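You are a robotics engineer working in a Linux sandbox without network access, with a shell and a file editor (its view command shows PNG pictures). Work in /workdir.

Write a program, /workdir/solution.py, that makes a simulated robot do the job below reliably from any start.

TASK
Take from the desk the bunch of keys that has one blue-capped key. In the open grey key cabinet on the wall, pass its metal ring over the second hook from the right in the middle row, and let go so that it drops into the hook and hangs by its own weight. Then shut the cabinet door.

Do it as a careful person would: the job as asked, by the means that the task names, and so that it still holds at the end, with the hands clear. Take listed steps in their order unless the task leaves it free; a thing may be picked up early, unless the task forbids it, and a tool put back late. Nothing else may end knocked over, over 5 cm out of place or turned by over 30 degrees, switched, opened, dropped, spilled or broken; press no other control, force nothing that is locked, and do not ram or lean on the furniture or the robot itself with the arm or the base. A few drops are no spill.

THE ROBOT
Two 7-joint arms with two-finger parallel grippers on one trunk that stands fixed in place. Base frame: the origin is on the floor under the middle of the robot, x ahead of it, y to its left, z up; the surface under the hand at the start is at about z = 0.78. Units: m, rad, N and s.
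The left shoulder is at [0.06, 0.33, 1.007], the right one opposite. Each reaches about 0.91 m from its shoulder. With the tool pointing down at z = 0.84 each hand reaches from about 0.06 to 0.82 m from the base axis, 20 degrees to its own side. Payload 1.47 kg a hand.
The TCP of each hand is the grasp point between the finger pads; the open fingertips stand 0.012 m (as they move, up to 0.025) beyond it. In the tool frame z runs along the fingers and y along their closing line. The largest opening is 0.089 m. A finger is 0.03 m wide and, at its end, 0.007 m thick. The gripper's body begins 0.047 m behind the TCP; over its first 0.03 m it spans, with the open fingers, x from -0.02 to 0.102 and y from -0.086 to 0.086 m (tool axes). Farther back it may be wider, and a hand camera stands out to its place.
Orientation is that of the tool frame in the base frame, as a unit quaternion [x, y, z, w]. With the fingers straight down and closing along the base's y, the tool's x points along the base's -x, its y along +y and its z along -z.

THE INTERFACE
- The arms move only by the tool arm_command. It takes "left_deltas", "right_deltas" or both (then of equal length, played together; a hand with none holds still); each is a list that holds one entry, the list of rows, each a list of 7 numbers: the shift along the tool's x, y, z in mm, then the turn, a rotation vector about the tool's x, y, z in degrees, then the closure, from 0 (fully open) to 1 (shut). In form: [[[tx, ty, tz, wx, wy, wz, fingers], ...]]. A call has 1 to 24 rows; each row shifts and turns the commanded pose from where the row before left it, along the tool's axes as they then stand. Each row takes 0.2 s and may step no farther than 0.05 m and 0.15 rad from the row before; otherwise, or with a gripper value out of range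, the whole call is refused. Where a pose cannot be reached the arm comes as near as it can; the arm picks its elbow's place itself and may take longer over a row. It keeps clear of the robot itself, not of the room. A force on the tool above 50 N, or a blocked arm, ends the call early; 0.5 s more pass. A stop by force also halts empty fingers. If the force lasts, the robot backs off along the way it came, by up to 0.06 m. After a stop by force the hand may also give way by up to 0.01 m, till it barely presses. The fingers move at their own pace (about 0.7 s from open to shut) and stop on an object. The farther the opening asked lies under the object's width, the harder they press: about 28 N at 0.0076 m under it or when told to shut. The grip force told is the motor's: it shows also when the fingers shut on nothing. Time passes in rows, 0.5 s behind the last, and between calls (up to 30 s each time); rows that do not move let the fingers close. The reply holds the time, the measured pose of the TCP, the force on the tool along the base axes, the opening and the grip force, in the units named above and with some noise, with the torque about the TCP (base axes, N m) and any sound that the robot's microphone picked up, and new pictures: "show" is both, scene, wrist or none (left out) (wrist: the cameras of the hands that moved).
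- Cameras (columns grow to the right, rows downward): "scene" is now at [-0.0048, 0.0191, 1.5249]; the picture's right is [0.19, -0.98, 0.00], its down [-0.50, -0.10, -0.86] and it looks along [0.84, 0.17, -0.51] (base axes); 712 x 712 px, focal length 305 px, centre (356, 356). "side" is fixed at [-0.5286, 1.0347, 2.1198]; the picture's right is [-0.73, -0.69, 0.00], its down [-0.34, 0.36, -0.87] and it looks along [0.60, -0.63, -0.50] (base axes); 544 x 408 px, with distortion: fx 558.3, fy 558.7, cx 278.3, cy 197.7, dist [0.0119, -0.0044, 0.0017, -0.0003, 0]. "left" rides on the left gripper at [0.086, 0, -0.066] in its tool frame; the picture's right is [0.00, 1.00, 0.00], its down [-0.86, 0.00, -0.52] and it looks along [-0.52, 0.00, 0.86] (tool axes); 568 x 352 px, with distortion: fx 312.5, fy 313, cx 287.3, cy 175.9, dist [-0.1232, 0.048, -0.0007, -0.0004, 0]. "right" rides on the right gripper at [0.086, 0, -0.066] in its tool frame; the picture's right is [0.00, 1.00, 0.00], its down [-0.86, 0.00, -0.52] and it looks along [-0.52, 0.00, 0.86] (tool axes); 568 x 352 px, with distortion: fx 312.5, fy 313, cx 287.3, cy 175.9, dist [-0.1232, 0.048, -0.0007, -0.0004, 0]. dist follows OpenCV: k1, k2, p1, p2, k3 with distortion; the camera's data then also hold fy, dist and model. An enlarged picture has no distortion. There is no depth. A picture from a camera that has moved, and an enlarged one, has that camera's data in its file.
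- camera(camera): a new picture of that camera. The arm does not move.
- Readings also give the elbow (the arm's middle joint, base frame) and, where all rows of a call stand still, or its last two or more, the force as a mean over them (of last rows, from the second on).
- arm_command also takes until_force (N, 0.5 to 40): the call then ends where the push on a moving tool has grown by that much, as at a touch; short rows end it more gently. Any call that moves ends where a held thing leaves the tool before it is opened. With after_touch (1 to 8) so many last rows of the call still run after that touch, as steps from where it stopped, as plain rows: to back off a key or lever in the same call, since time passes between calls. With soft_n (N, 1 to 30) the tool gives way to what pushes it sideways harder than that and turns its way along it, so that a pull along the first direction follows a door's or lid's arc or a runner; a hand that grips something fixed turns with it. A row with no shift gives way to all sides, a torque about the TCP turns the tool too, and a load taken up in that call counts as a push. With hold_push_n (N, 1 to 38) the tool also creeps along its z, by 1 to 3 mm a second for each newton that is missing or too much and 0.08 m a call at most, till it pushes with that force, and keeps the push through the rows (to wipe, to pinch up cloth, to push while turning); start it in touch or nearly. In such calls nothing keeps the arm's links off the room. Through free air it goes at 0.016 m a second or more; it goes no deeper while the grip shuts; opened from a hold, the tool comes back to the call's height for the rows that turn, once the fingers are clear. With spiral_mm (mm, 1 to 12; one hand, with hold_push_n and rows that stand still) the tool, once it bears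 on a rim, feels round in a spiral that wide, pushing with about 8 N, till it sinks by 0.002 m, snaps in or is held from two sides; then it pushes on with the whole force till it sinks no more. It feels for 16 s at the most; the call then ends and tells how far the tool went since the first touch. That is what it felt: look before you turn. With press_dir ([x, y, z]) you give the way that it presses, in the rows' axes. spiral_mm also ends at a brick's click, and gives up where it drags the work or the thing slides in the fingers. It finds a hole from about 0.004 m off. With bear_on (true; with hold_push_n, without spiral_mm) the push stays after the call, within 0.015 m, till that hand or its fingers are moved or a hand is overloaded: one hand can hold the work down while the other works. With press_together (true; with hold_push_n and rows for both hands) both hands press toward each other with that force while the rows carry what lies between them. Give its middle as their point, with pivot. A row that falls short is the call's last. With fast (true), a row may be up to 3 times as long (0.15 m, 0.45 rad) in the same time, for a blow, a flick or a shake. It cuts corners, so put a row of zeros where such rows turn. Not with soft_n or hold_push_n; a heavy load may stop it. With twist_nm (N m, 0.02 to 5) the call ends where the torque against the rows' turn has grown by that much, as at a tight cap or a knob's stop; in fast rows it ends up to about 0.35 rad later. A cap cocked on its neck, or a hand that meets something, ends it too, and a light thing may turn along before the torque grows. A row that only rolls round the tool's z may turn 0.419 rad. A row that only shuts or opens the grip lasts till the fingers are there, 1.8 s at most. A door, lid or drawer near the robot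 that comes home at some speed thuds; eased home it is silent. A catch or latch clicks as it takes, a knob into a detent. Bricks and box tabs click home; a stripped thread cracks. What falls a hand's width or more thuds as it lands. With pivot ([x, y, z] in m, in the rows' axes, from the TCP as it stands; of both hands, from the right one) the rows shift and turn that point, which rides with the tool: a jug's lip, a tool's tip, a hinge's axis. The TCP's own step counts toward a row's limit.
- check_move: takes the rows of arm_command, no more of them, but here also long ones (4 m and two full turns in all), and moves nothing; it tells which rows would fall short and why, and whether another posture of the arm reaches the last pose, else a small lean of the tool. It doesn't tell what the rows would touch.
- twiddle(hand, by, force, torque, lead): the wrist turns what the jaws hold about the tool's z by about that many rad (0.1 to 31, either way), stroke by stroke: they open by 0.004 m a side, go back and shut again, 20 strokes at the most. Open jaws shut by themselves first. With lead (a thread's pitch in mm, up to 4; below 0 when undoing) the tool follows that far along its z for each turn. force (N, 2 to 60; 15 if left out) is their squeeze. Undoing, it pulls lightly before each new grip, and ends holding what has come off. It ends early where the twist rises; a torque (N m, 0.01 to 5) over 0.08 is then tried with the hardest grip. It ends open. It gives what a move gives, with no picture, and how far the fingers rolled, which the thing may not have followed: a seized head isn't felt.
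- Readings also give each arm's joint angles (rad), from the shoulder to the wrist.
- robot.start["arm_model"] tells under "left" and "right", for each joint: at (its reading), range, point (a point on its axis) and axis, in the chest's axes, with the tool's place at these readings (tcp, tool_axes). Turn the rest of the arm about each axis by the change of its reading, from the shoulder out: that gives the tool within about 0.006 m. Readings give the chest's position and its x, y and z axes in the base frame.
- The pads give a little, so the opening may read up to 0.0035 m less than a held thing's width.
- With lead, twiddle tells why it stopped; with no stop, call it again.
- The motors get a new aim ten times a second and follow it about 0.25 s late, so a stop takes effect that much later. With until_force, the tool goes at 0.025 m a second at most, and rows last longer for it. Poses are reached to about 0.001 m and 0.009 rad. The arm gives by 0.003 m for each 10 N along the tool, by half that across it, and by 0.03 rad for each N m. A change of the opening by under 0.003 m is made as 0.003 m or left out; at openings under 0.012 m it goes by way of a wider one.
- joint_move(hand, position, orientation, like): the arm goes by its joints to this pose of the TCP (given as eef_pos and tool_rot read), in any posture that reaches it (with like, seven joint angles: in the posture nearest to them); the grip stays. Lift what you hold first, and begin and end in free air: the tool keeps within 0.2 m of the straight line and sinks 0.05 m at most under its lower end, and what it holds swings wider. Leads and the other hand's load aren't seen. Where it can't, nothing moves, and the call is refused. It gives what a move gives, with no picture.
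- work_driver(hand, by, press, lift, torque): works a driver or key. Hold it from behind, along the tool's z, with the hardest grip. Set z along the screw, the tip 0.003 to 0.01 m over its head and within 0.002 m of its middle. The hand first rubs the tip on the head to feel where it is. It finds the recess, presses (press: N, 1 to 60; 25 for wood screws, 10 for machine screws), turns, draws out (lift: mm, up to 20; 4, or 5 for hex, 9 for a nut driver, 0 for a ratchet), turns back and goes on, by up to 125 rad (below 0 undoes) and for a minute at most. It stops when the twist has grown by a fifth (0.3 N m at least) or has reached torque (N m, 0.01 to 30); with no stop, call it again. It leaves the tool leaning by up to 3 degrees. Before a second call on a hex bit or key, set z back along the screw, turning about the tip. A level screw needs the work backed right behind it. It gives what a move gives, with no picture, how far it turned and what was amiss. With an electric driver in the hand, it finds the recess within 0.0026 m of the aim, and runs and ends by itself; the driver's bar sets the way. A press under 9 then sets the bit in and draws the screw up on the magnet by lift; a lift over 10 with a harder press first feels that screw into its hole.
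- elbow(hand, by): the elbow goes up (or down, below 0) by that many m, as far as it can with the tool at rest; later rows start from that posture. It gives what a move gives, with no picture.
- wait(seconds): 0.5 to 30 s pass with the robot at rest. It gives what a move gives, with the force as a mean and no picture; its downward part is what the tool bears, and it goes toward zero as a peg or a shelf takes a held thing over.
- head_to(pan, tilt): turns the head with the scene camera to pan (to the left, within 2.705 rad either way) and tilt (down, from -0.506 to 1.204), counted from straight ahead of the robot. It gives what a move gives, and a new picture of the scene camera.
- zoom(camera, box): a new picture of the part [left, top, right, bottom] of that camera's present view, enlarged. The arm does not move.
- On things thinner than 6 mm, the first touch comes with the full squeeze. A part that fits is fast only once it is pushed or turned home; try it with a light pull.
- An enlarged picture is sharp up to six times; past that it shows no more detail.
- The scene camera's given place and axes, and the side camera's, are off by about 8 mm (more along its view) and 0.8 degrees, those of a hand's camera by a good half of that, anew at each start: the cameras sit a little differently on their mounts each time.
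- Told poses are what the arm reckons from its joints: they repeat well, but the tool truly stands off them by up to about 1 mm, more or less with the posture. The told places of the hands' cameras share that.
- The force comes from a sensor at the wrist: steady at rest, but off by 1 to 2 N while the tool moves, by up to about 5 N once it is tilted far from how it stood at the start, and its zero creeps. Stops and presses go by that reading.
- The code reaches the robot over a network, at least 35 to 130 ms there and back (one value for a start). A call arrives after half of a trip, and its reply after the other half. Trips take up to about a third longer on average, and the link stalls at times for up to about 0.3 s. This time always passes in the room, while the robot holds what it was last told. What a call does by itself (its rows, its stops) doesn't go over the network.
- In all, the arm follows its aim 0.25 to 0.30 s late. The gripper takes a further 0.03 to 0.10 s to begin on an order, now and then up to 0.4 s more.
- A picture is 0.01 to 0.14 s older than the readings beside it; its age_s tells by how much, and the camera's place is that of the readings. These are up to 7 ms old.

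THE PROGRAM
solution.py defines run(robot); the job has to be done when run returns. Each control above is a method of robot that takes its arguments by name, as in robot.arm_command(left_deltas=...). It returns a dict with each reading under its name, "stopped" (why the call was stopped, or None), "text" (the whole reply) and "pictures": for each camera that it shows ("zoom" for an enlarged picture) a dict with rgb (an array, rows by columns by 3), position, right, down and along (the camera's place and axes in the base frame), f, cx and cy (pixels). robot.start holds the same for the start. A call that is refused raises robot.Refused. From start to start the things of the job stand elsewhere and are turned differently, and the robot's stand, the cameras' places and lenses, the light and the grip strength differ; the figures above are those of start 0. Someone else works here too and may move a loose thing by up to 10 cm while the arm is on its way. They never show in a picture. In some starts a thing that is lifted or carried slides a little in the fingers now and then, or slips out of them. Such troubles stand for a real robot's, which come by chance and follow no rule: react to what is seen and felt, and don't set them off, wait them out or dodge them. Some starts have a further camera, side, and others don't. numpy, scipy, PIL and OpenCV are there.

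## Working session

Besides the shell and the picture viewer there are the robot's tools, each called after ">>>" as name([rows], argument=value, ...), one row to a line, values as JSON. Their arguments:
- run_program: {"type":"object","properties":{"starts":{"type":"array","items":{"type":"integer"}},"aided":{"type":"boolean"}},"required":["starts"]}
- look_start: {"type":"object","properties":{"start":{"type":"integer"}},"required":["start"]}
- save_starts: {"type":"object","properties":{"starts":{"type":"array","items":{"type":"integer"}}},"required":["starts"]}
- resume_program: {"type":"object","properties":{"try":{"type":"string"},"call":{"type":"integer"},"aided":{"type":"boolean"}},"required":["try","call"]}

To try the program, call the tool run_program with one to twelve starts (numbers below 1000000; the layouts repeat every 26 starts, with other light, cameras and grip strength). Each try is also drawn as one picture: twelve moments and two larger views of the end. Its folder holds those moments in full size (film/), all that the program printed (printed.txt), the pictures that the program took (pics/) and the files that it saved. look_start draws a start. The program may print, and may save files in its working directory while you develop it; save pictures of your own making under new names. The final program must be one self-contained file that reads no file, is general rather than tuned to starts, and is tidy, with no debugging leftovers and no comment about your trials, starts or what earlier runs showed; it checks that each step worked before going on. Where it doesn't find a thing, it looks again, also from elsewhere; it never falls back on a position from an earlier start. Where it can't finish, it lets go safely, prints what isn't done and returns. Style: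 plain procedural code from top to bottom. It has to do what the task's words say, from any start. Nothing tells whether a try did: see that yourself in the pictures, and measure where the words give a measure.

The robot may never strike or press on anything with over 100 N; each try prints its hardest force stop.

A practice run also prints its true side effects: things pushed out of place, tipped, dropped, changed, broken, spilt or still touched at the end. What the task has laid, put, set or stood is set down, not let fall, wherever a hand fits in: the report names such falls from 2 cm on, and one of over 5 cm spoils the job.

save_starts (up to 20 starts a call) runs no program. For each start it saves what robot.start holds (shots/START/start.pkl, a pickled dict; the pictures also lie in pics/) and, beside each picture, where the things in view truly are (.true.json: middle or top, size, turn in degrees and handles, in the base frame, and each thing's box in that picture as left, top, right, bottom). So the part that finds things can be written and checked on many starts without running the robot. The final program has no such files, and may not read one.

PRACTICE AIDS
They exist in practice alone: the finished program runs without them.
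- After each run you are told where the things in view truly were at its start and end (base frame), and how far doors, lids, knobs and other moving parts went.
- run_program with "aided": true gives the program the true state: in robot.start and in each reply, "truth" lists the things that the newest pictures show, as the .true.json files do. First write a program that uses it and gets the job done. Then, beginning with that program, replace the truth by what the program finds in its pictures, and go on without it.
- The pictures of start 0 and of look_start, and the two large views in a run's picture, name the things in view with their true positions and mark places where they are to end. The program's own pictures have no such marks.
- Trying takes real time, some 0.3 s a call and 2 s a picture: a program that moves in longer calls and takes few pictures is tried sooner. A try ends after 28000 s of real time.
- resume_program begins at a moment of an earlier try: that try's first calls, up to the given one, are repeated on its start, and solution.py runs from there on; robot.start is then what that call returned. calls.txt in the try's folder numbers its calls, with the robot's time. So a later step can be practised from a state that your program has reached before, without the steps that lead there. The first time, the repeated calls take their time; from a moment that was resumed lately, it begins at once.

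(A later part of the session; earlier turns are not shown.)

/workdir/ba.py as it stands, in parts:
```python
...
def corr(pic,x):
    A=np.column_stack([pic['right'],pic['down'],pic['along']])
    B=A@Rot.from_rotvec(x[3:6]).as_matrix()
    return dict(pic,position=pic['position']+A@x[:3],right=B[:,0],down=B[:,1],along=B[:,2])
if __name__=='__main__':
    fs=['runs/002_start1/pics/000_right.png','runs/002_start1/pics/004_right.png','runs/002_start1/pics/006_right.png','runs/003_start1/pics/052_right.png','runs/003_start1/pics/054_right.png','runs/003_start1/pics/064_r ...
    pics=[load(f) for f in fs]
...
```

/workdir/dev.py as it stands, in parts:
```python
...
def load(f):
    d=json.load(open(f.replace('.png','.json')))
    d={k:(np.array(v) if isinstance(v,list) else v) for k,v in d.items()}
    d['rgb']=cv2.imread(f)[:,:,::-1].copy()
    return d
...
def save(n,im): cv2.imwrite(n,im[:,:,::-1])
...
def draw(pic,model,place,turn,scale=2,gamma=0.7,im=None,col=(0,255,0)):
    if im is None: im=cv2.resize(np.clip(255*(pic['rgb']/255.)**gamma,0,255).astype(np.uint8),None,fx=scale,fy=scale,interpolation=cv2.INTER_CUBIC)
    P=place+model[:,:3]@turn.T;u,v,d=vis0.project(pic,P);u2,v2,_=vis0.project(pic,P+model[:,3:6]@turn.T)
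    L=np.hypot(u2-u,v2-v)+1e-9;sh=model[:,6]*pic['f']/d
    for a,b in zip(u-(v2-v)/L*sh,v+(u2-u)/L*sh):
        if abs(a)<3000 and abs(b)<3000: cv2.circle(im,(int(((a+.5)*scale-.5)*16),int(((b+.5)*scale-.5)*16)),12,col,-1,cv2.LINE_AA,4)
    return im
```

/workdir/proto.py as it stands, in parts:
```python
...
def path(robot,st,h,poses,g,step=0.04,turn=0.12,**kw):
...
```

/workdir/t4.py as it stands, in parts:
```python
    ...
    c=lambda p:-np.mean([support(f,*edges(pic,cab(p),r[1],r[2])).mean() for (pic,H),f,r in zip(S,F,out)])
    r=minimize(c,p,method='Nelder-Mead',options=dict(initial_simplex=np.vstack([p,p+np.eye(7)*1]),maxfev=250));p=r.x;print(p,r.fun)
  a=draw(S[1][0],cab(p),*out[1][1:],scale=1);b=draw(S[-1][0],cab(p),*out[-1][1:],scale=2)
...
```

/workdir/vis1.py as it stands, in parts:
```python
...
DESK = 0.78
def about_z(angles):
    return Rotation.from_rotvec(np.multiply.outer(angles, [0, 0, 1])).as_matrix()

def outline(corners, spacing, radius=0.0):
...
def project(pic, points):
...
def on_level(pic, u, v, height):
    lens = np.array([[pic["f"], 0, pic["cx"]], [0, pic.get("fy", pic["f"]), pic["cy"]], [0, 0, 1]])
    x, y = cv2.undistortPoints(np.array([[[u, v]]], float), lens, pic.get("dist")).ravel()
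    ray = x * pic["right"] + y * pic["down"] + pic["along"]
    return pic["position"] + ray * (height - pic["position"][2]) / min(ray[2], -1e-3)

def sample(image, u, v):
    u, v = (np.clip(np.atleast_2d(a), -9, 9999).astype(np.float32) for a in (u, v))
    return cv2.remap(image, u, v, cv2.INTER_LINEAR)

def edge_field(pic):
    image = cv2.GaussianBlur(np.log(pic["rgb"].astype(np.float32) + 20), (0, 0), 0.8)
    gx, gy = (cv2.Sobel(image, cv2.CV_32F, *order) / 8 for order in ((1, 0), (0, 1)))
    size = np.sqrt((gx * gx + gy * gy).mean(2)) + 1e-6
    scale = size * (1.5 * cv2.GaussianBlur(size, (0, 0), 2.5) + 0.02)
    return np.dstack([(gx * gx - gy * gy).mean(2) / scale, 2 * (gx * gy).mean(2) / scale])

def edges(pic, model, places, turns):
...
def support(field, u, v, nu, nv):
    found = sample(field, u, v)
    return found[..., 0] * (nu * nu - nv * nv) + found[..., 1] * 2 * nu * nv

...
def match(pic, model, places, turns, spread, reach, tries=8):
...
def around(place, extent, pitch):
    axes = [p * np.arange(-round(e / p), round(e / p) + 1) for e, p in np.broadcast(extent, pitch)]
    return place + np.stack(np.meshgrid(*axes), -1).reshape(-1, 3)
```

View /workdir/v/a.png

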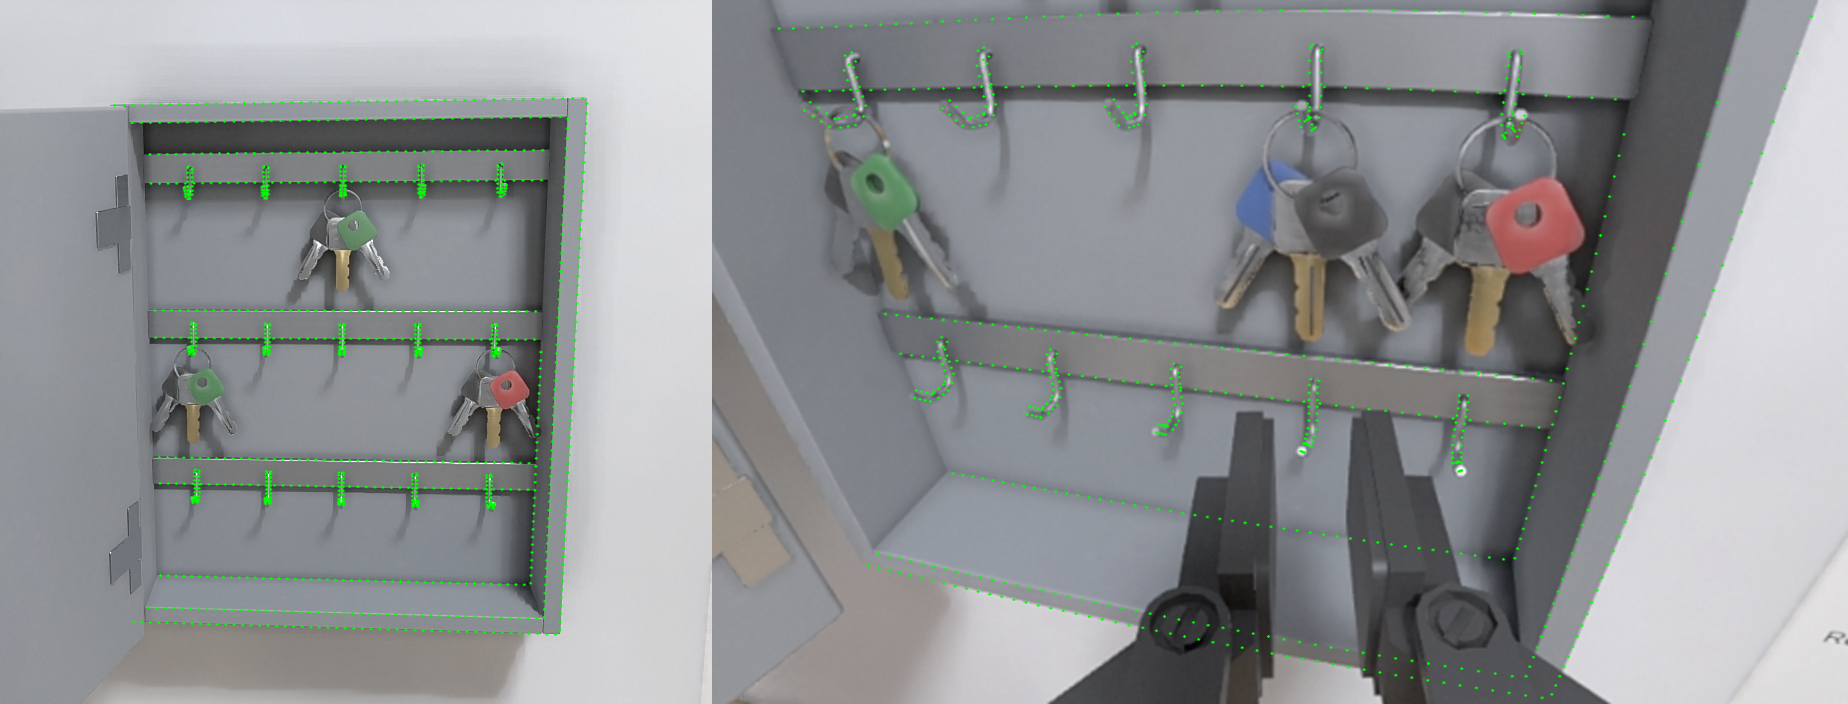

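```bash
cd /workdir && cat >> vis1.py <<'E'

def arc(x, y, radius, first, last):
    angles = np.radians(np.linspace(first, last, 25))
    return list(zip(x + radius * np.cos(angles), y + radius * np.sin(angles)))

def on_key(fan, height, points):
    return np.array([(x, y, height) for x, y in points]) @ about_z(np.radians(fan)).T

def keys_model():
    head = arc(10, -7.2, 4, 180, 270) + arc(24.2, -7.2, 4, 270, 360) + arc(24.2, 7.2, 4, 0, 90) + arc(10, 7.2, 4, 90, 180)
    parts = [outline(on_key(0, 4, arc(0, 0, 12.5, 75, 300)), 1.2, 0.65),
             outline(on_key(31.5, 6.5, head + head[:1]), 1.2),
             outline(on_key(31.5, 6.5, arc(13.2, 0, 3.7, 0, 360)), 2),
             outline(on_key(0, 4.5, head[10:50]), 1.5),
             outline(on_key(-31.5, 2, head[:50]), 1.2)]
    for fan, height in ((31.5, 6), (0, 4), (-31.5, 2)):
        blade = [(32, 4.3), (54, 4.3), (56.5, 2), (56.5, -1), (53, -3.6), (32, -4.2)]
        parts += [outline(on_key(fan, height, blade), 1.5), outline(on_key(fan, height, [(32, 1), (54, 1)]), 3, 0.6)]
    return np.vstack(parts)

KEYS = keys_model()
CAPS = np.array([on_key(31.5, 6.5, [(22, -6), (24, 0), (22, 6), (16, 8), (16, -8)]),
                 on_key(-31.5, 2, [(10, -7), (13, -8), (16, -8), (19, -8.5), (22, -9)])]) / 1000

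def blueness(pic, blur):
    red, green, blue = np.log(cv2.GaussianBlur(pic["rgb"].astype(np.float32), (0, 0), blur) + 15).transpose(2, 0, 1)
    return blue - np.maximum(red, green)

def cap_contrast(pic, place, turn):
    upper, lower = np.median(sample(blueness(pic, 0.6), *project(pic, place + CAPS @ turn.T)[:2]), axis=1)
    return upper, lower
E
cat > t5.py <<'E'
from ba import *
from vis1 import *
import time,json
x=np.load('cal1.npy')
ims=[]
for s in (1,5,6,10):
    pic=load(f'runs/007_start{s}/pics/001_zoom.png');T={x['name']:x for x in json.load(open(f'shots/{s}/pics/000_scene.true.json'))['things']}['bunch of keys']
    yaw=np.radians(T['yaw']+1.5);K=np.array(T['centre'])-0.0218*np.array([np.cos(yaw),np.sin(yaw),0]);K[2]=0.78
    t=time.time()
    r=match(pic,KEYS,around(K,[.04,.04,0],.003),about_z(np.radians(np.arange(0,360,6))),[.004,.004,.008,.03,.03,.1],6)
    print(s,(r[1]-K)*1000,np.degrees((Rot.from_matrix(r[2])*Rot.from_rotvec([0,0,-yaw])).as_rotvec()),round(r[0],3),round(time.time()-t,1),cap_contrast(pic,*r[1:]))
    u,v,_=project(pic,r[1]+r[2]@[0.022,0,0]);im=draw(pic,KEYS,*r[1:],scale=2);ims.append(im[int(2*v)-235:int(2*v)+235,int(2*u)-235:int(2*u)+235])
yaw=np.radians(-39+1.5);K=np.array([0.289,-0.099,0.78])-0.0218*np.array([np.cos(yaw),np.sin(yaw),0])
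for n in ('003','004','006','008','015','016','018','020'):
    pic=corr(load(f'runs/006_start1/pics/{n}_right.png'),x);t=time.time()
    if n=='015': K=np.array([0.70,-0.015,0.78]);yaw=np.pi
    r=match(pic,KEYS,around(K+[0,0,0.04*(n in('008','020'))],[.03,.03,0],.003),about_z(np.radians(np.arange(0,360,6))),[.004,.004,.004,.03,.03,.1],5)
    print(n,(r[1]-K)*1000,np.degrees((Rot.from_matrix(r[2])*Rot.from_rotvec([0,0,-yaw])).as_rotvec()),round(r[0],3),round(time.time()-t,1),cap_contrast(pic,*r[1:]))
    u,v,_=project(pic,r[1]+r[2]@[0.022,0,0]);im=np.pad(draw(pic,KEYS,*r[1:],scale=2.5),((235,235),(235,235),(0,0)));ims.append(im[int(2.5*v):int(2.5*v)+470,int(2.5*u):int(2.5*u)+470])
save('v/a.png',np.vstack([np.hstack(ims[i:i+4]) for i in (0,4,8)]))
E
python3 t5.py
```

```text
1 [-3.14  1.1   8.47] [-1.88 -0.54 -0.6 ] 0.585 0.7 (np.float32(0.01031379), np.float32(0.3995752))
5 [ 5.02 -0.11 -3.58] [-0.59 -0.77 -0.6 ] 0.617 0.7 (np.float32(0.0007587578), np.float32(0.4556631))
6 [-12.63  -6.85   2.79] [-0.12  0.22  0.26] 0.658 0.7 (np.float32(-0.24057184), np.float32(0.28452212))
10 [-0.02  0.48  6.46] [-0.06  0.6  -0.2 ] 0.666 0.6 (np.float32(-0.13154718), np.float32(0.39296255))
003 [-0.87 -0.74  0.02] [-0.24  0.02 -0.17] 0.557 0.8 (np.float32(0.013535958), np.float32(0.32215658))
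004 [-0.9  -1.1  -0.96] [-0.48 -1.04 -0.3 ] 0.652 0.5 (np.float32(0.014059985), np.float32(0.40114254))
006 [-0.58 -0.78 -0.88] [-0.39 -1.07 -0.34] 0.665 1.1 (np.float32(0.0098316325), np.float32(0.4289282))
008 [-0.56 -0.27 39.8 ] [-0.26 -1.32 -0.5 ] 0.66 0.6 (np.float32(0.012148482), np.float32(0.43183053))
015 [-3.78 14.21 -0.93] [-0.1   0.81 19.99] 0.68 0.9 (np.float32(-0.014493523), np.float32(0.3929002))
016 [-3.77 14.26 -1.16] [-0.99  0.98 20.24] 0.688 1.2 (np.float32(-0.019139586), np.float32(0.39268547))
018 [-3.77 14.28 -0.69] [-1.03  0.65 20.2 ] 0.679 0.8 (np.float32(-0.0064963102), np.float32(0.40095115))
020 [-3.75 13.32 39.11] [-1.01  1.11 19.93] 0.628 0.6 (np.float32(-0.010542639), np.float32(0.39483654))
```

View /workdir/v/a.png

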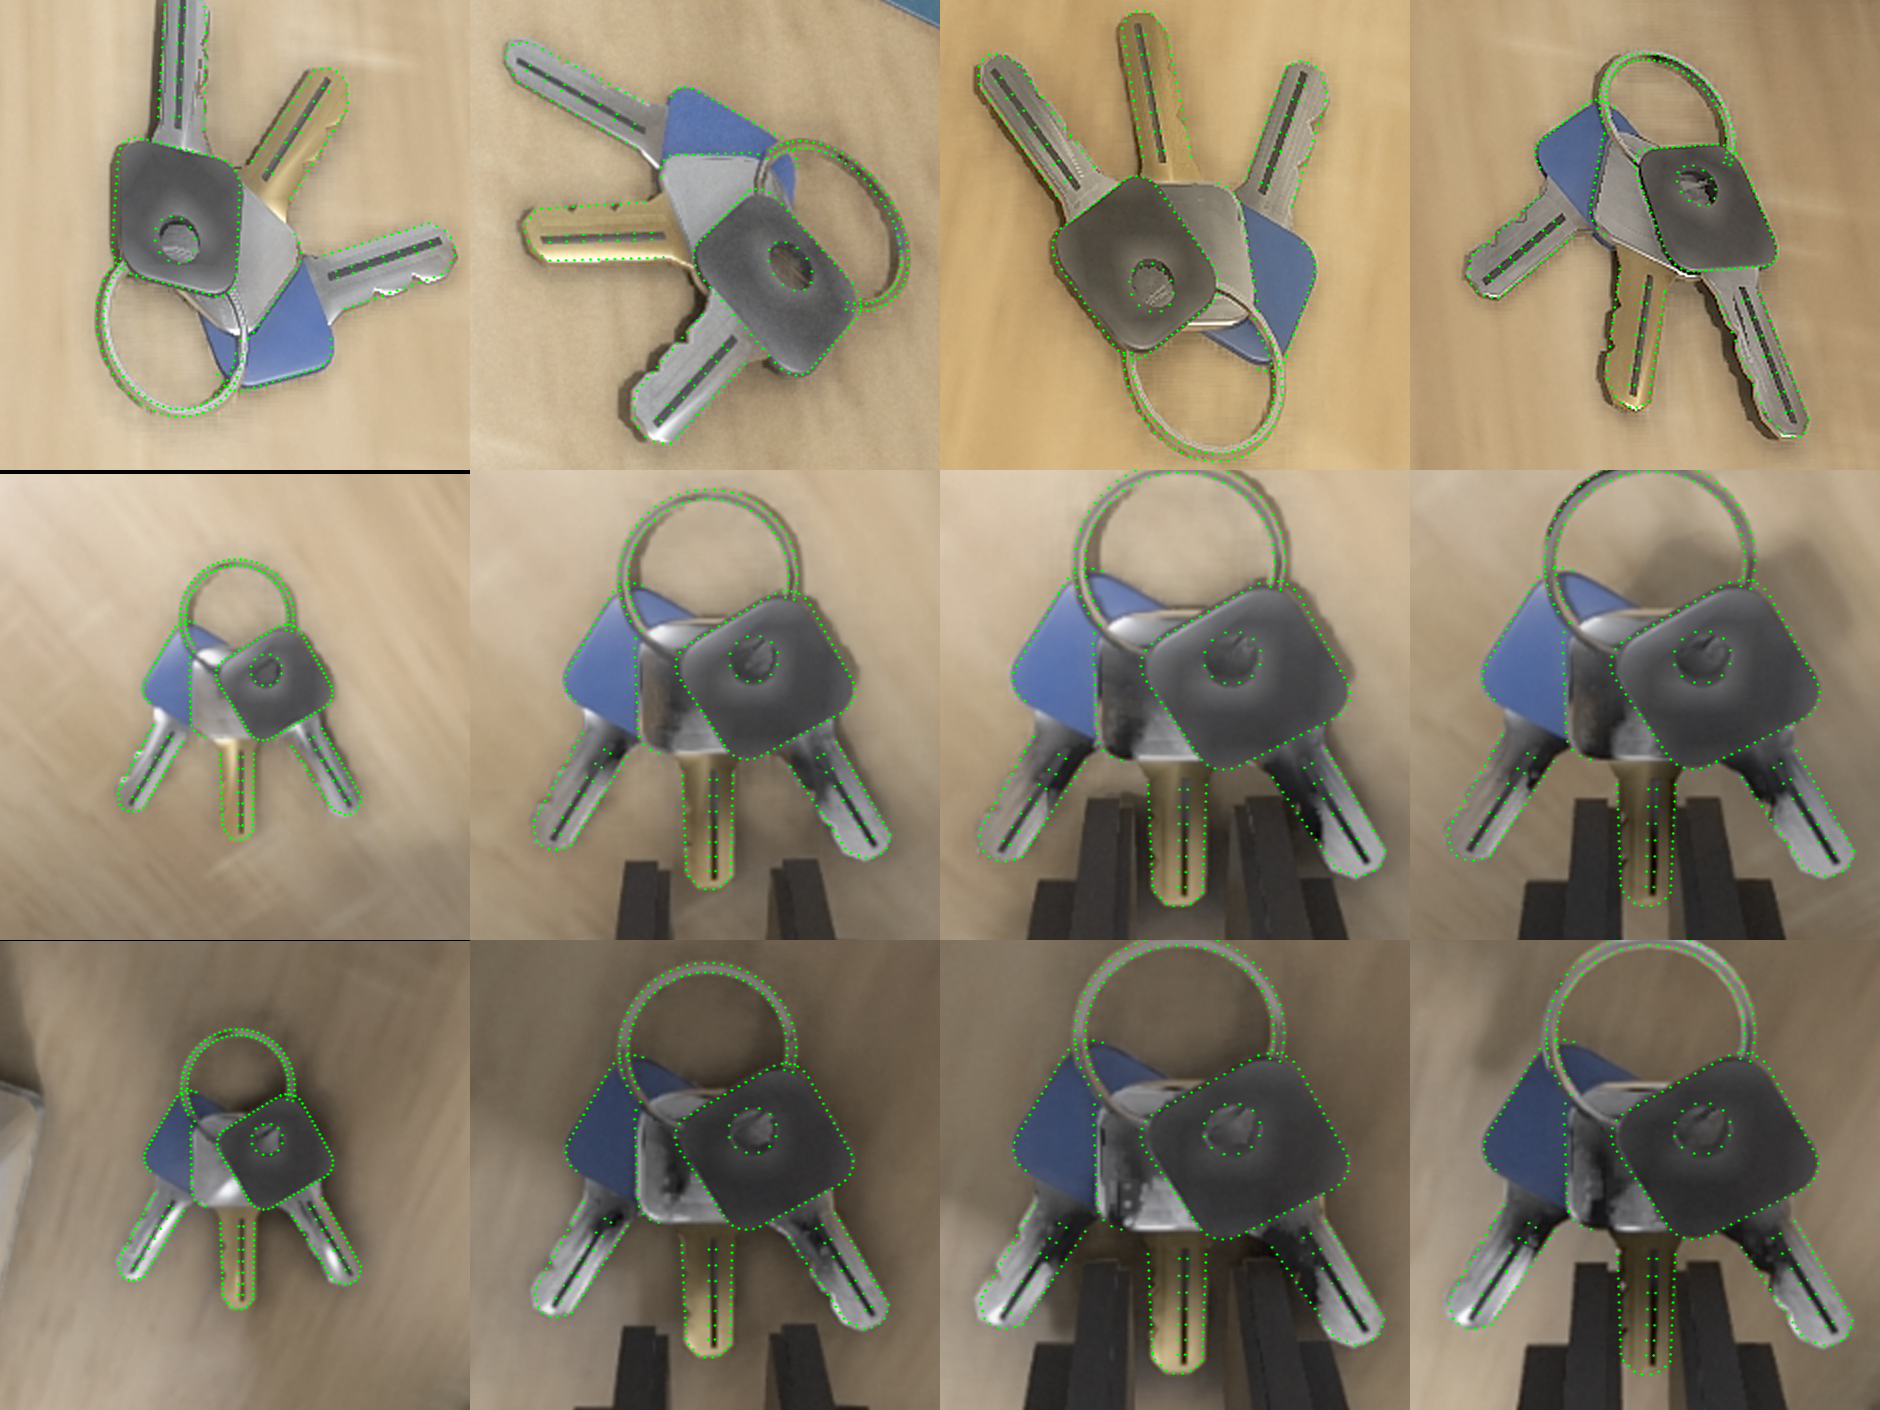

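```bash
cd /workdir && cat > t6.py <<'E'
from ba import *
from vis1 import *
from scipy.optimize import minimize
x=np.load('cal1.npy')
def fingers(w,p):
    a1,u0,u1,u1b,a2,v2,u2,u2b,e,e2=p
    L=[]
    for s in (1,-1):
        Q=lambda *pts:[(a,s*(w/2+u),25.1+v) for a,u,v in pts]
        L+=[outline(Q((a1,u0+0.4,0),(a1,u1-0.4,0)),0.3),outline(Q((a1,u1,-1),(a1,u1b,-12)),1),outline(Q((a2,u2,-v2-1),(a2,u2b,-v2-12)),1),
            outline(Q((a2,u1+2,-v2),(a2,u2-0.5,-v2)),0.3),
            outline(Q((11,e,-2),(-12,e2,-2)),1.5)]
    return np.vstack(L)
def intool(f):
    p=load(f)
    p.update(position=np.array([85.3,-0.65,-66.1])/1000,right=np.array([0,1.,0]),down=np.array([-0.856,0,-0.517]),along=np.array([-0.517,0,0.856]))
    return corr(p,x)
if __name__=='__main__':
  S=[('004_start1/pics/004_right.png',14.8),('006_start1/pics/003_right.png',14.8),('006_start1/pics/015_right.png',14.8),('006_start1/pics/032_right.png',14.8)]
  pics=[(intool('runs/'+f),w) for f,w in S]
  p=np.array([14.13,2.89,7.55,7.55,9.72,13.85,13,13,0,0])
  for blur in (2,1,0.01):
    F=[cv2.GaussianBlur(edge_field(pic),(0,0),blur) for pic,w in pics]
    c=lambda p:-sum(support(f,*edges(pic,fingers(w,p),np.zeros(3),np.eye(3))).mean() for (pic,w),f in zip(pics,F))/len(F)+0.002*((p[0]-14.2)**2+(p[4]-9.7)**2)+0.05*(p[1]-2.9)**2
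    r=minimize(c,p,method='Nelder-Mead',options=dict(initial_simplex=np.vstack([p,p+np.eye(10)*0.4]),maxfev=1200));p=r.x;print(p,r.fun)
  ims=[draw(pics[i][0],fingers(pics[i][1],p),np.zeros(3),np.eye(3),scale=4,gamma=0.4) for i in (1,3)]
  save('v/a.png',np.hstack([im[750:,750:1650] for im in ims]))
E
python3 t6.py
```

```text
[13.86  2.93  7.23  7.49  9.77 13.73 13.22 13.53  0.44  0.32] -0.6212002377790331
[13.86  2.97  7.29  7.52  9.8  13.76 13.33 13.53  0.42  0.  ] -0.9261376896653984
[13.85  2.9   7.33  7.51  9.81 13.77 13.43 13.51  0.38 -0.03] -1.1714642047030266
```

View /workdir/v/a.png

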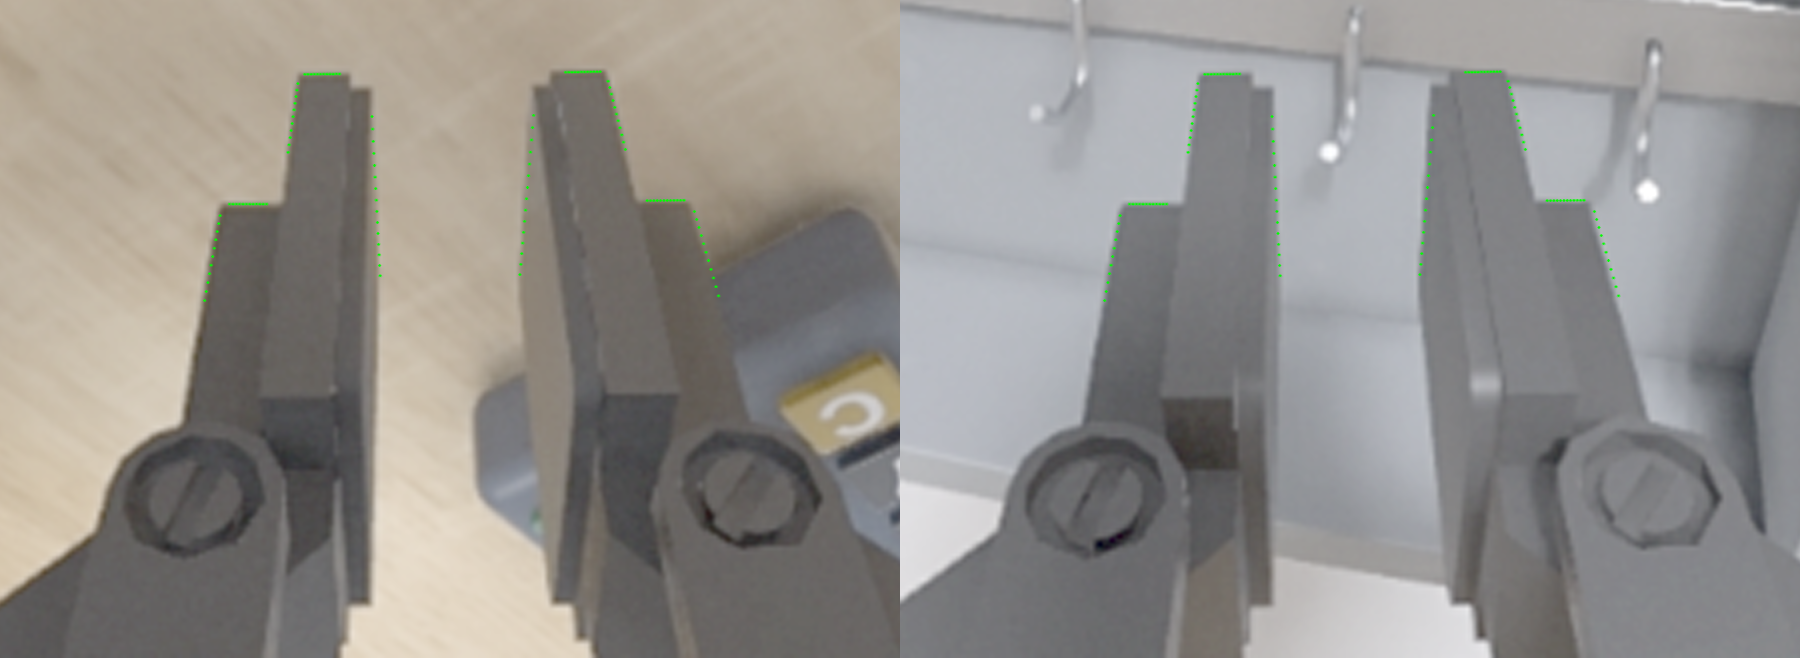

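```bash
cd /workdir && cat >> vis1.py <<'E'

def fingers_model(gap):
    lines = [[(13.9, 3.3, 25.1), (13.9, 7, 25.1)], [(13.9, 7.3, 24), (13.9, 7.5, 8)],
             [(9.8, 9.3, 11.3), (9.8, 13, 11.3)], [(9.8, 13.4, 10), (9.8, 13.5, -10)],
             [(11, 0.3, 23), (-12, 0, 23)], [(-13, 0, 20), (-13, 0, 0)]]
    return np.vstack([outline((np.array(line) + [0, gap * 500, 0]) * [1, side, 1], spacing)
                      for line, spacing in zip(lines, (0.25, 1.5, 0.25, 1.5, 2, 2)) for side in (1, -1)])

def cabinet_model():
    left, right = 202.5, -97.5
    parts = [outline([(-37, left, 171), (-37, right, 171), (-37, right, -189.6), (-37, left, -189.6)], 7),
             outline([(-37, left - 11, 160), (-37, right + 11, 160), (-37, right + 11, -178.5), (-37, left - 11, -178.5)], 7),
             outline([(17.4, right + 11, 0), (17.4, right + 11, -178.5), (17.4, left - 11, -178.5)], 7)]
    parts += [outline([(12.5, left - 14, row + z), (12.5, right + 14, row + z)], 7) for row in (110, 0, -110) for z in (7, 27)]
    hook = np.array([(13, 0, 18), (8, 0, 17), (8, 0, 2), (5, 0, -1.5), (-5, 0, -0.8), (-13.3, 0, 7.1)])
    hooks = [outline(hook + [0, 52.5 * column, row], 3 if row else 1.5, 1.5) for row in (110, 0, -110) for column in range(-1, 4)]
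    return np.vstack(parts), np.vstack(parts + hooks)
CASE, CABINET = cabinet_model()
E
cat > t7.py <<'E'
from ba import *
from vis1 import *
import json,re,os
x=np.load('cal1.npy')
CAM={'left':[87.3,0.35,-66.9],'right':[85.3,-0.65,-66.1]}
def tool(pic,h):
    A=np.column_stack([pic['right'],pic['down'],pic['along']]);B=np.array([[0,1,0],[-.856,0,-.517],[-.517,0,.856]]).T
    R=A@B.T;return pic['position']-R@CAM[h]/1000,R
for run,s,h in (('006_start1',1,'right'),('006_start0',0,'left'),('005_start3',3,'right')):
    T={x['name']:x for x in json.load(open(f'shots/{s}/pics/000_scene.true.json'))['things']};H=np.array(T['middle fourth key hook']['top']);T=T['bunch of keys']
    yaw=np.radians(T['yaw']+1.5);K=np.array(T['centre'])-0.0218*np.array([np.cos(yaw),np.sin(yaw),0]);K[2]=0.78
    fs=sorted(glob.glob(f'runs/{run}/pics/*_{h}.png'))[1:]
    off=None
    for f in fs:
        pic=load(f);p,R=tool(pic,h)
        r=match(pic,fingers_model(0.0148),around(p,.012,.001),R[None],[.004,.004,.004,1e-3,1e-3,1e-3],3,4)
        o=R.T@(r[1]-p)
        if off is None: off=o
        pic['position']=pic['position']-R@off
        print(os.path.basename(f),'fing',round(r[0],2),o*1000,end=' ')
        if p[2]<0.95 and R[2,2]<-0.9:
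            r=match(pic,KEYS,around(K,[.02,.02,0],.003),about_z(np.radians(np.arange(0,360,6))),[.004,.004,.004,.03,.03,.1],5)
            print('keys',(r[1]-K)*1000,np.degrees((Rot.from_matrix(r[2])*Rot.from_rotvec([0,0,-yaw])).as_rotvec()),round(r[0],2),end='')
        elif p[2]>1.3:
            r=match(pic,CABINET,around(H+[.003,.001,-.002],[.03,.025,.025],[.005,.003,.003]),np.eye(3)[None],[.01,.01,.01,.015,.015,.02],5)
            print('cab',(r[1]-H)*1000,np.degrees(Rot.from_matrix(r[2]).as_rotvec()),round(r[0],2),end='')
            G=np.array([[-1,0,0],[0,1,0],[0,0,-1.]])
            r=match(pic,KEYS,around(p+R@[0.0518,0,0.025],.012,.003),R@G@Rot.from_rotvec(np.outer(np.arange(-4,5)*.1,[0,1,0])).as_matrix(),[.004,.004,.004,.05,.15,.05],5)
            print(' keys',R.T@(r[1]+r[2]@[-.0125,0,.004]-p)*1000,np.degrees(Rot.from_matrix((R@G).T@r[2]).as_rotvec()),round(r[0],2),end='')
        print()
E
python3 t7.py
```

```text
Traceback (most recent call last):
  File "/workdir/t7.py", line 16, in <module>
    r=match(pic,fingers_model(0.0148),around(p,.012,.001),R[None],[.004,.004,.004,1e-3,1e-3,1e-3],3,4)
                                      ~~~~~~^^^^^^^^^^^^^
  File "/workdir/vis1.py", line 91, in around
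    return place + np.stack(np.meshgrid(*axes), -1).reshape(-1, 3)
                   ~~~~~~~~~~~~~~~~~~~~~~~~~~~~~~~~~~~~~~~~^^^^^^^
ValueError: cannot reshape array of size 25 into shape (3)
```

```bash
cd /workdir && sed -i 's/np.broadcast(extent, pitch)/np.broadcast(extent, np.ones(3) * pitch)/' vis1.py && python3 t7.py
```

```text
003_right.png fing 1.15 [0.07 4.2  5.22] keys [-1.07 -0.75  0.02] [-0.18  0.04  0.24] 0.56
004_right.png fing 1.22 [0.08 4.2  5.17] keys [-1.   -1.34 -1.05] [-0.41 -0.99  0.23] 0.65
006_right.png fing 1.0 [0.04 4.21 5.2 ] keys [-0.63 -1.11 -1.04] [-0.27 -1.05  0.23] 0.66
008_right.png fing 0.69 [1.27 7.9  3.52] keys [ 12.59 -14.72   0.41] [0.02 0.81 4.14] 0.19
011_right.png fing 0.51 [-1.95 -3.75  6.78] 
015_right.png fing 1.22 [0.34 4.22 4.88] keys [-21. -21.   0.] [ 0.   0.  37.5] 0.0
016_right.png fing 1.23 [0.32 4.18 4.88] keys [-21. -21.   0.] [ 0.   0.  37.5] 0.0
018_right.png fing 0.79 [0.55 4.14 4.62] keys [-21. -21.   0.] [ 0.   0.  37.5] 0.0
020_right.png fing 0.68 [1.6  7.94 2.92] keys [-21. -21.   0.] [ 0.   0.  37.5] 0.0
023_right.png fing 0.58 [1.42 0.32 3.61] cab [1.06 0.62 0.47] [-0.76 -0.32 -0.2 ] 0.42 keys [59.92 -0.49 24.61] [ 1.39 -2.9   0.38] 0.61
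024_right.png fing 0.58 [2.04 0.11 2.76] cab [ 0.82  1.1  -0.  ] [-0.82 -0.35 -0.16] 0.38 keys [60.02 -0.42 24.37] [ 1.14 -2.82  0.2 ] 0.58
026_right.png fing 0.48 [ 5.29 -0.75 -0.33] cab [0.1  0.95 0.23] [-0.72 -0.81 -0.15] 0.39 keys [60.22 -0.58 22.8 ] [ 0.77 -1.22  0.34] 0.61
027_right.png fing 0.47 [ 3.2  -0.16  1.76] cab [0.08 0.99 0.13] [-0.77 -0.71 -0.05] 0.41 keys [60.29 -0.4  24.46] [ 0.32 -2.92  0.14] 0.61
028_right.png fing 0.48 [ 3.03 -0.1   1.98] cab [-0.12  0.78  0.2 ] [-0.72 -0.86 -0.12] 0.4 keys [60.32 -0.35 24.3 ] [ 0.23 -2.72  0.1 ] 0.61
031_right.png fing 0.67 [-0.12  4.16  5.51] cab [-0.02  1.11  0.35] [-0.77 -0.76 -0.1 ] 0.4 keys [56.96 -0.42 33.76] [  1.2  -12.24   1.7 ] 0.56
032_right.png fing 1.24 [-0.22  4.24  5.6 ] cab [0.79 1.22 0.25] [-0.73 -0.38 -0.14] 0.47 keys [73.95  9.57  8.85] [ -0.55 -14.41  -1.92] 0.18
005_left.png fing 1.22 [-3.74  3.03  7.13] keys [-0.33  1.15  1.54] [-0.08 -0.27 -0.17] 0.62
006_left.png fing 1.2 [-3.66  3.05  7.11] keys [0.53 0.95 0.04] [ 0.13 -1.45 -0.46] 0.63
008_left.png fing 0.83 [-3.26  3.08  6.98] keys [0.17 0.83 0.05] [ 0.06 -1.54 -0.56] 0.67
010_left.png fing 0.61 [-2.2   6.76  5.36] keys [ 16.75 -12.19  -1.58] [0.3  0.86 2.63] 0.23
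015_left.png fing 0.59 [-3.84  6.49  7.21] cab [0.95 1.61 1.33] [ 0.19 -0.19  0.02] 0.46 keys [64.17  0.65 21.77] [ 0.72 -1.28 -0.88] 0.66
016_left.png fing 0.66 [-2.33 -0.84  5.37] cab [1.19 1.33 1.17] [ 0.19 -0.19 -0.09] 0.45 keys [63.88  0.75 22.89] [ 0.53 -2.27 -1.18] 0.63
018_left.png fing 0.52 [-4.48 -0.47  8.03] cab [0.23 1.25 1.37] [ 0.36 -0.37 -0.02] 0.46 keys [63.45  0.71 23.73] [ 0.74 -2.44 -1.11] 0.58
019_left.png fing 0.64 [-3.27 -0.66  6.39] cab [-0.12  1.08  1.58] [ 0.39 -0.56 -0.02] 0.46 keys [63.86  0.62 22.2 ] [ 0.61 -1.37 -1.  ] 0.58
020_left.png fing 0.58 [-4.85 -0.38  8.5 ] cab [-0.02  1.4   1.48] [ 0.38 -0.54 -0.07] 0.46 keys [63.78  0.69 22.52] [ 0.59 -1.67 -1.05] 0.57
023_left.png fing 0.88 [-3.85  2.93  7.49] cab [0.16 1.16 1.18] [ 0.4  -0.51 -0.15] 0.44 keys [65.31 -1.32 19.97] [ 0.38 -2.61  0.97] 0.62
024_left.png fing 1.33 [-3.96  2.94  7.59] cab [0.52 1.21 1.53] [ 0.25 -0.22 -0.  ] 0.46 keys [53.02  4.16 15.53] [  1.23 -24.1    1.14] 0.16
029_left.png fing 0.55 [-5.   -5.05  7.78] 
030_left.png fing 0.4 [-0.49 11.77  2.83] 
031_left.png fing 0.54 [-4.68 -5.07  7.5 ] 
032_left.png fing 0.62 [-4.02 -5.13  6.69] 
035_left.png fing 0.61 [-3.6  -5.21  6.26] 
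036_left.png fing 0.58 [-3.55 -5.21  6.2 ] 
037_left.png fing 0.58 [-3.65 -5.19  6.31] 
038_left.png fing 0.57 [-3.75 -5.18  6.42] 
039_left.png fing 0.6 [-3.58 -5.2   6.25] 
003_right.png fing 1.17 [-1.13  2.56 -1.62] keys [ 1.14 -1.28 -0.7 ] [ 0.32 -0.42 -1.1 ] 0.45
005_right.png fing 1.09 [-0.87  2.5  -1.82] keys [-5.36 20.94  1.38] [ 0.21 -0.45 63.77] 0.09
007_right.png fing 0.88 [-0.67  2.48 -2.02] keys [3.7  7.69 1.21] [ 0.05 -0.54 22.22] 0.1
011_right.png fing 0.57 [-2.57 -5.37 -0.7 ] keys [ -0.25 -17.37  -1.36] [ 0.04 -0.09 95.54] 0.07
016_right.png fing 0.48 [-0.91 -5.55 -2.41] cab [-0.3   0.52  2.54] [ 0.26 -0.61  0.53] 0.42 keys [73.59 -7.74 20.63] [ -0.43 -21.49  -0.02] 0.09
017_right.png fing 0.5 [-0.94 -5.55 -2.38] cab [-0.77  0.37  1.79] [ 0.25 -1.01  0.28] 0.35 keys [ 70.42 -14.01  15.64] [ -0.41 -22.41  -2.41] 0.1
018_right.png fing 0.49 [-1.24 -5.5  -2.07] cab [-1.39  0.05  1.85] [ 0.15 -1.01  0.17] 0.34 keys [60.76 14.29 29.11] [-1.82  7.13  1.42] 0.09
019_right.png fing 0.57 [-2.04 -5.44 -1.13] cab [-0.76  0.36  1.62] [-0.01 -0.95  0.06] 0.32 keys [65.8  13.46 32.27] [ -0.19 -14.93   1.67] 0.11
021_right.png fing 0.5 [-1.55 -5.47 -1.85] cab [-1.64 -0.26  1.8 ] [ 0.1  -1.19  0.06] 0.29 keys [77.58 14.1  35.32] [ -1.18 -19.79   0.16] 0.09
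024_right.png fing 0.99 [-0.07  2.52 -2.58] cab [-1.29 -0.16  1.57] [ 0.24 -1.11  0.19] 0.34 keys [53.42 -0.84 11.08] [ -0.16 -10.1   -2.33] 0.12
025_right.png fing 1.11 [-0.03  2.59 -2.6 ] cab [-0.63  0.99  2.59] [ 0.27 -0.66  0.42] 0.46 keys [48.4   9.85 12.07] [-0.13  4.56  1.16] 0.13
027_right.png fing 1.11 [ 0.02  2.55 -2.65] cab [-0.71  0.63  2.36] [ 0.32 -0.61  0.41] 0.46 keys [48.54 10.16 11.51] [1.81 6.74 0.82] 0.16
```

```bash
cd /workdir && tail -5 runs/006_start0/printed.txt | cut -c1-400; cat >> vis1.py <<'E'

def blue_spots(pic, count):
    blue = blueness(pic, 1.5)
    spots = []
    for _ in range(count):
        v, u = np.unravel_index(blue.argmax(), blue.shape)
        spots.append((u, v))
        depth = project(pic, on_level(pic, u, v, DESK))[2]
        cv2.circle(blue, (int(u), int(v)), int(0.03 * pic["f"] / min(depth, 1.5)), -9, -1)
    return spots

HINGE = np.array([-0.056, 0.202, -0.008])
def door_model():
    return np.vstack([outline([(x, -20, 180), (x, -300, 180), (x, -300, -180), (x, -20, -180)], 8) for x in (1, 17)])
DOOR = door_model()
E
cat > t8.py <<'E'
from ba import *
from vis1 import *
import json,time
for s in (1,5,6,10):
    T={x['name']:x for x in json.load(open(f'shots/{s}/pics/000_scene.true.json'))['things']};H=np.array(T['middle fourth key hook']['top']);T=T['bunch of keys']
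    pic=load(f'runs/007_start{s}/pics/001_zoom.png')
    for u,v in blue_spots(pic,6):
        P=on_level(pic,u,v,0.782)
        r=match(pic,KEYS,around(P-[0,0,.002],[.03,.03,0],.003),about_z(np.radians(np.arange(0,360,6))),[.004,.004,.01,.1,.1,.1],6,4)
        print(s,(P-T['centre'])*1000,round(blueness(pic,1.5)[v,u],2),round(r[0],2),np.round(cap_contrast(pic,*r[1:]),2),np.degrees(Rot.from_matrix(r[2]).as_rotvec()))
ims=[]
for f,s in [(f'runs/007_start{s}/pics/002_zoom.png',s) for s in (1,5,6,10)]+[(f'shots/{s}/pics/000_scene.png',s) for s in range(13)]:
    pic=load(f)
    r=match(pic,CASE,around(np.array([0.8,0,1.38]),[.2,.35,.15],[.025,.008,.008]),np.eye(3)[None],[.015,.012,.012,.02,.02,.03],3 if 'scene' in f else 6)
    d=match(pic,DOOR,(r[1]+r[2]@HINGE)[None],r[2]@about_z(-np.radians(np.arange(0,130,1.))),[.003,.003,.003,.005,.005,.05],4)
    print(s,round(r[0],2),round(d[0],2),(d[1]-r[1]-r[2]@HINGE)*1000,np.degrees(Rot.from_matrix(r[2].T@d[2]).as_rotvec()))
    if 'zoom' in f: ims.append(draw(pic,DOOR,*d[1:],scale=1))
save('v/a.png',np.hstack([ims[0],ims[3]]))
E
python3 t8.py
```

```text
chest position: [-0.0006, -0.0001, 1.0071]
chest axes: [[1.0, 0.0, 0.0006], [0.0, 1.0, 0.0001], [-0.0006, -0.0001, 1.0]]
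head pan, tilt: [0.194, 0.539]
   off 74.8 [0.7816, 0.0271, 1.2439] F [-0.1, -2.8, -0.2] w 0.0 22.4 [3.06, -1.02, -1.61, 1.13, 0.72, -0.78, -1.84]  []
[-0.0]
1 [-12.71 -13.93  -1.  ] 0.48 0.59 [0.01 0.4 ] [ -2.85  -1.55 -38.25]
1 [-8.03 13.86 -1.  ] 0.03 0.59 [0.01 0.4 ] [ -2.9   -1.38 -38.24]
1 [35.33  7.69 -1.  ] 0.03 0.16 [-0.33 -0.49] [-1.24 -2.37 -3.39]
1 [-89.21  98.06  -1.  ] -0.03 0.1 [-0.41 -0.41] [0.39 0.66 1.98]
1 [-99.59 125.48  -1.  ] -0.05 0.1 [-0.41 -0.39] [0.8 0.2 5.6]
1 [-110.29   89.78   -1.  ] -0.06 0.12 [ 0.   -0.43] [  2.01   2.37 109.71]
5 [21.81 -5.66 -1.  ] 0.48 0.62 [0.   0.45] [ -1.45   0.12 104.87]
5 [ 81.92 -65.75  -1.  ] 0.23 0.26 [ 0.2  -0.43] [ 0.83  5.1  44.93]
5 [ 49.85 -62.3   -1.  ] 0.23 0.18 [0.21 0.22] [ 2.25 -0.91 58.77]
5 [ 57.15 -28.4   -1.  ] 0.23 0.25 [ 0.19 -0.43] [-1.97  8.25 41.85]
5 [ 99.16 -46.56  -1.  ] 0.22 0.21 [ 0.19 -0.11] [ 5.07  3.14 34.32]
5 [ 91.2  -17.43  -1.  ] 0.21 0.23 [0.21 0.21] [  -1.12    7.19 -133.76]
6 [ -7.54 -25.07  -1.  ] 0.32 0.66 [-0.24  0.28] [-0.23  0.42 20.67]
6 [154.14 -96.47  -1.  ] 0.01 0.23 [-0.02 -0.07] [ 2.9  -5.26 69.96]
6 [154.96 -61.1   -1.  ] 0.0 0.25 [-0.34 -0.08] [   2.56   -1.75 -103.39]
6 [ 129.1  -108.28   -1.  ] -0.01 0.26 [-0.22 -0.06] [ 4.75  4.64 73.05]
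6 [125.61 -43.95  -1.  ] -0.01 0.25 [-0.38 -0.1 ] [   3.5     0.19 -100.97]
6 [129.4  -73.83  -1.  ] -0.02 0.25 [-0.22 -0.05] [ 3.57  4.66 72.3 ]
10 [13.84 13.89 -1.  ] 0.4 0.67 [-0.13  0.39] [  0.81   0.25 161.49]
10 [145.77 -39.    -1.  ] 0.1 0.19 [ 0.06 -0.47] [  -1.13   -2.06 -110.73]
10 [ 145.89 -109.56   -1.  ] 0.09 0.24 [-0.03 -0.04] [ 7.72 -1.31 78.65]
10 [106.35 -87.78  -1.  ] 0.09 0.24 [-0.11 -0.22] [ 0.31  4.26 73.43]
10 [101.72 -26.53  -1.  ] 0.08 0.26 [-0.05  0.02] [   6.52   -0.29 -102.62]
10 [144.72 -76.94  -1.  ] 0.08 0.2 [-0.04 -0.06] [ 3.26 -1.26 79.7 ]
1 1.04 0.67 [ 4.37  2.52 -1.41] [-0.02 -0.13 -0.88]
5 0.95 0.82 [ 3.44  1.24 -1.1 ] [ 0.02 -0.11 -0.59]
6 1.08 0.87 [ 3.95  1.4  -1.42] [-0.03 -0.13 -0.76]
10 1.1 0.79 [ 1.35 -0.12 -1.31] [ 0.02 -0.06  0.29]
0 0.86 0.83 [ 2.56  0.82 -0.67] [ 0.07 -0.06 -0.35]
1 0.81 0.79 [ 2.    7.01 -0.63] [-0.04 -0.02  4.41]
2 0.86 0.8 [ 2.42  7.62 -0.6 ] [-0.01 -0.03  3.71]
3 0.84 0.82 [ 3.25  0.74 -0.62] [ 0.11 -0.06  0.53]
4 0.74 0.7 [ 2.19  0.85 -0.26] [ 0.1  -0.06  0.66]
5 0.74 0.72 [ 1.55 -0.48 -0.33] [ 0.07 -0.03  1.94]
6 0.87 0.85 [ 2.91  0.38 -0.5 ] [ 0.06 -0.05  0.86]
7 0.85 0.67 [ 0.23  2.03 -0.6 ] [ 0.04 -0.01  4.21]
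8 0.89 0.78 [ 2.42  1.51 -0.85] [-0.01 -0.05  0.1 ]
9 0.97 0.73 [ 2.21  1.8  -0.87] [ 0.   -0.03  0.13]
10 0.84 0.75 [ 0.51  0.25 -0.69] [ 0.   -0.04  4.18]
11 0.89 0.74 [-0.    1.07 -0.68] [0.04 0.01 4.16]
12 0.77 0.71 [ 3.43  0.8  -0.79] [-0.01 -0.07  0.55]
```

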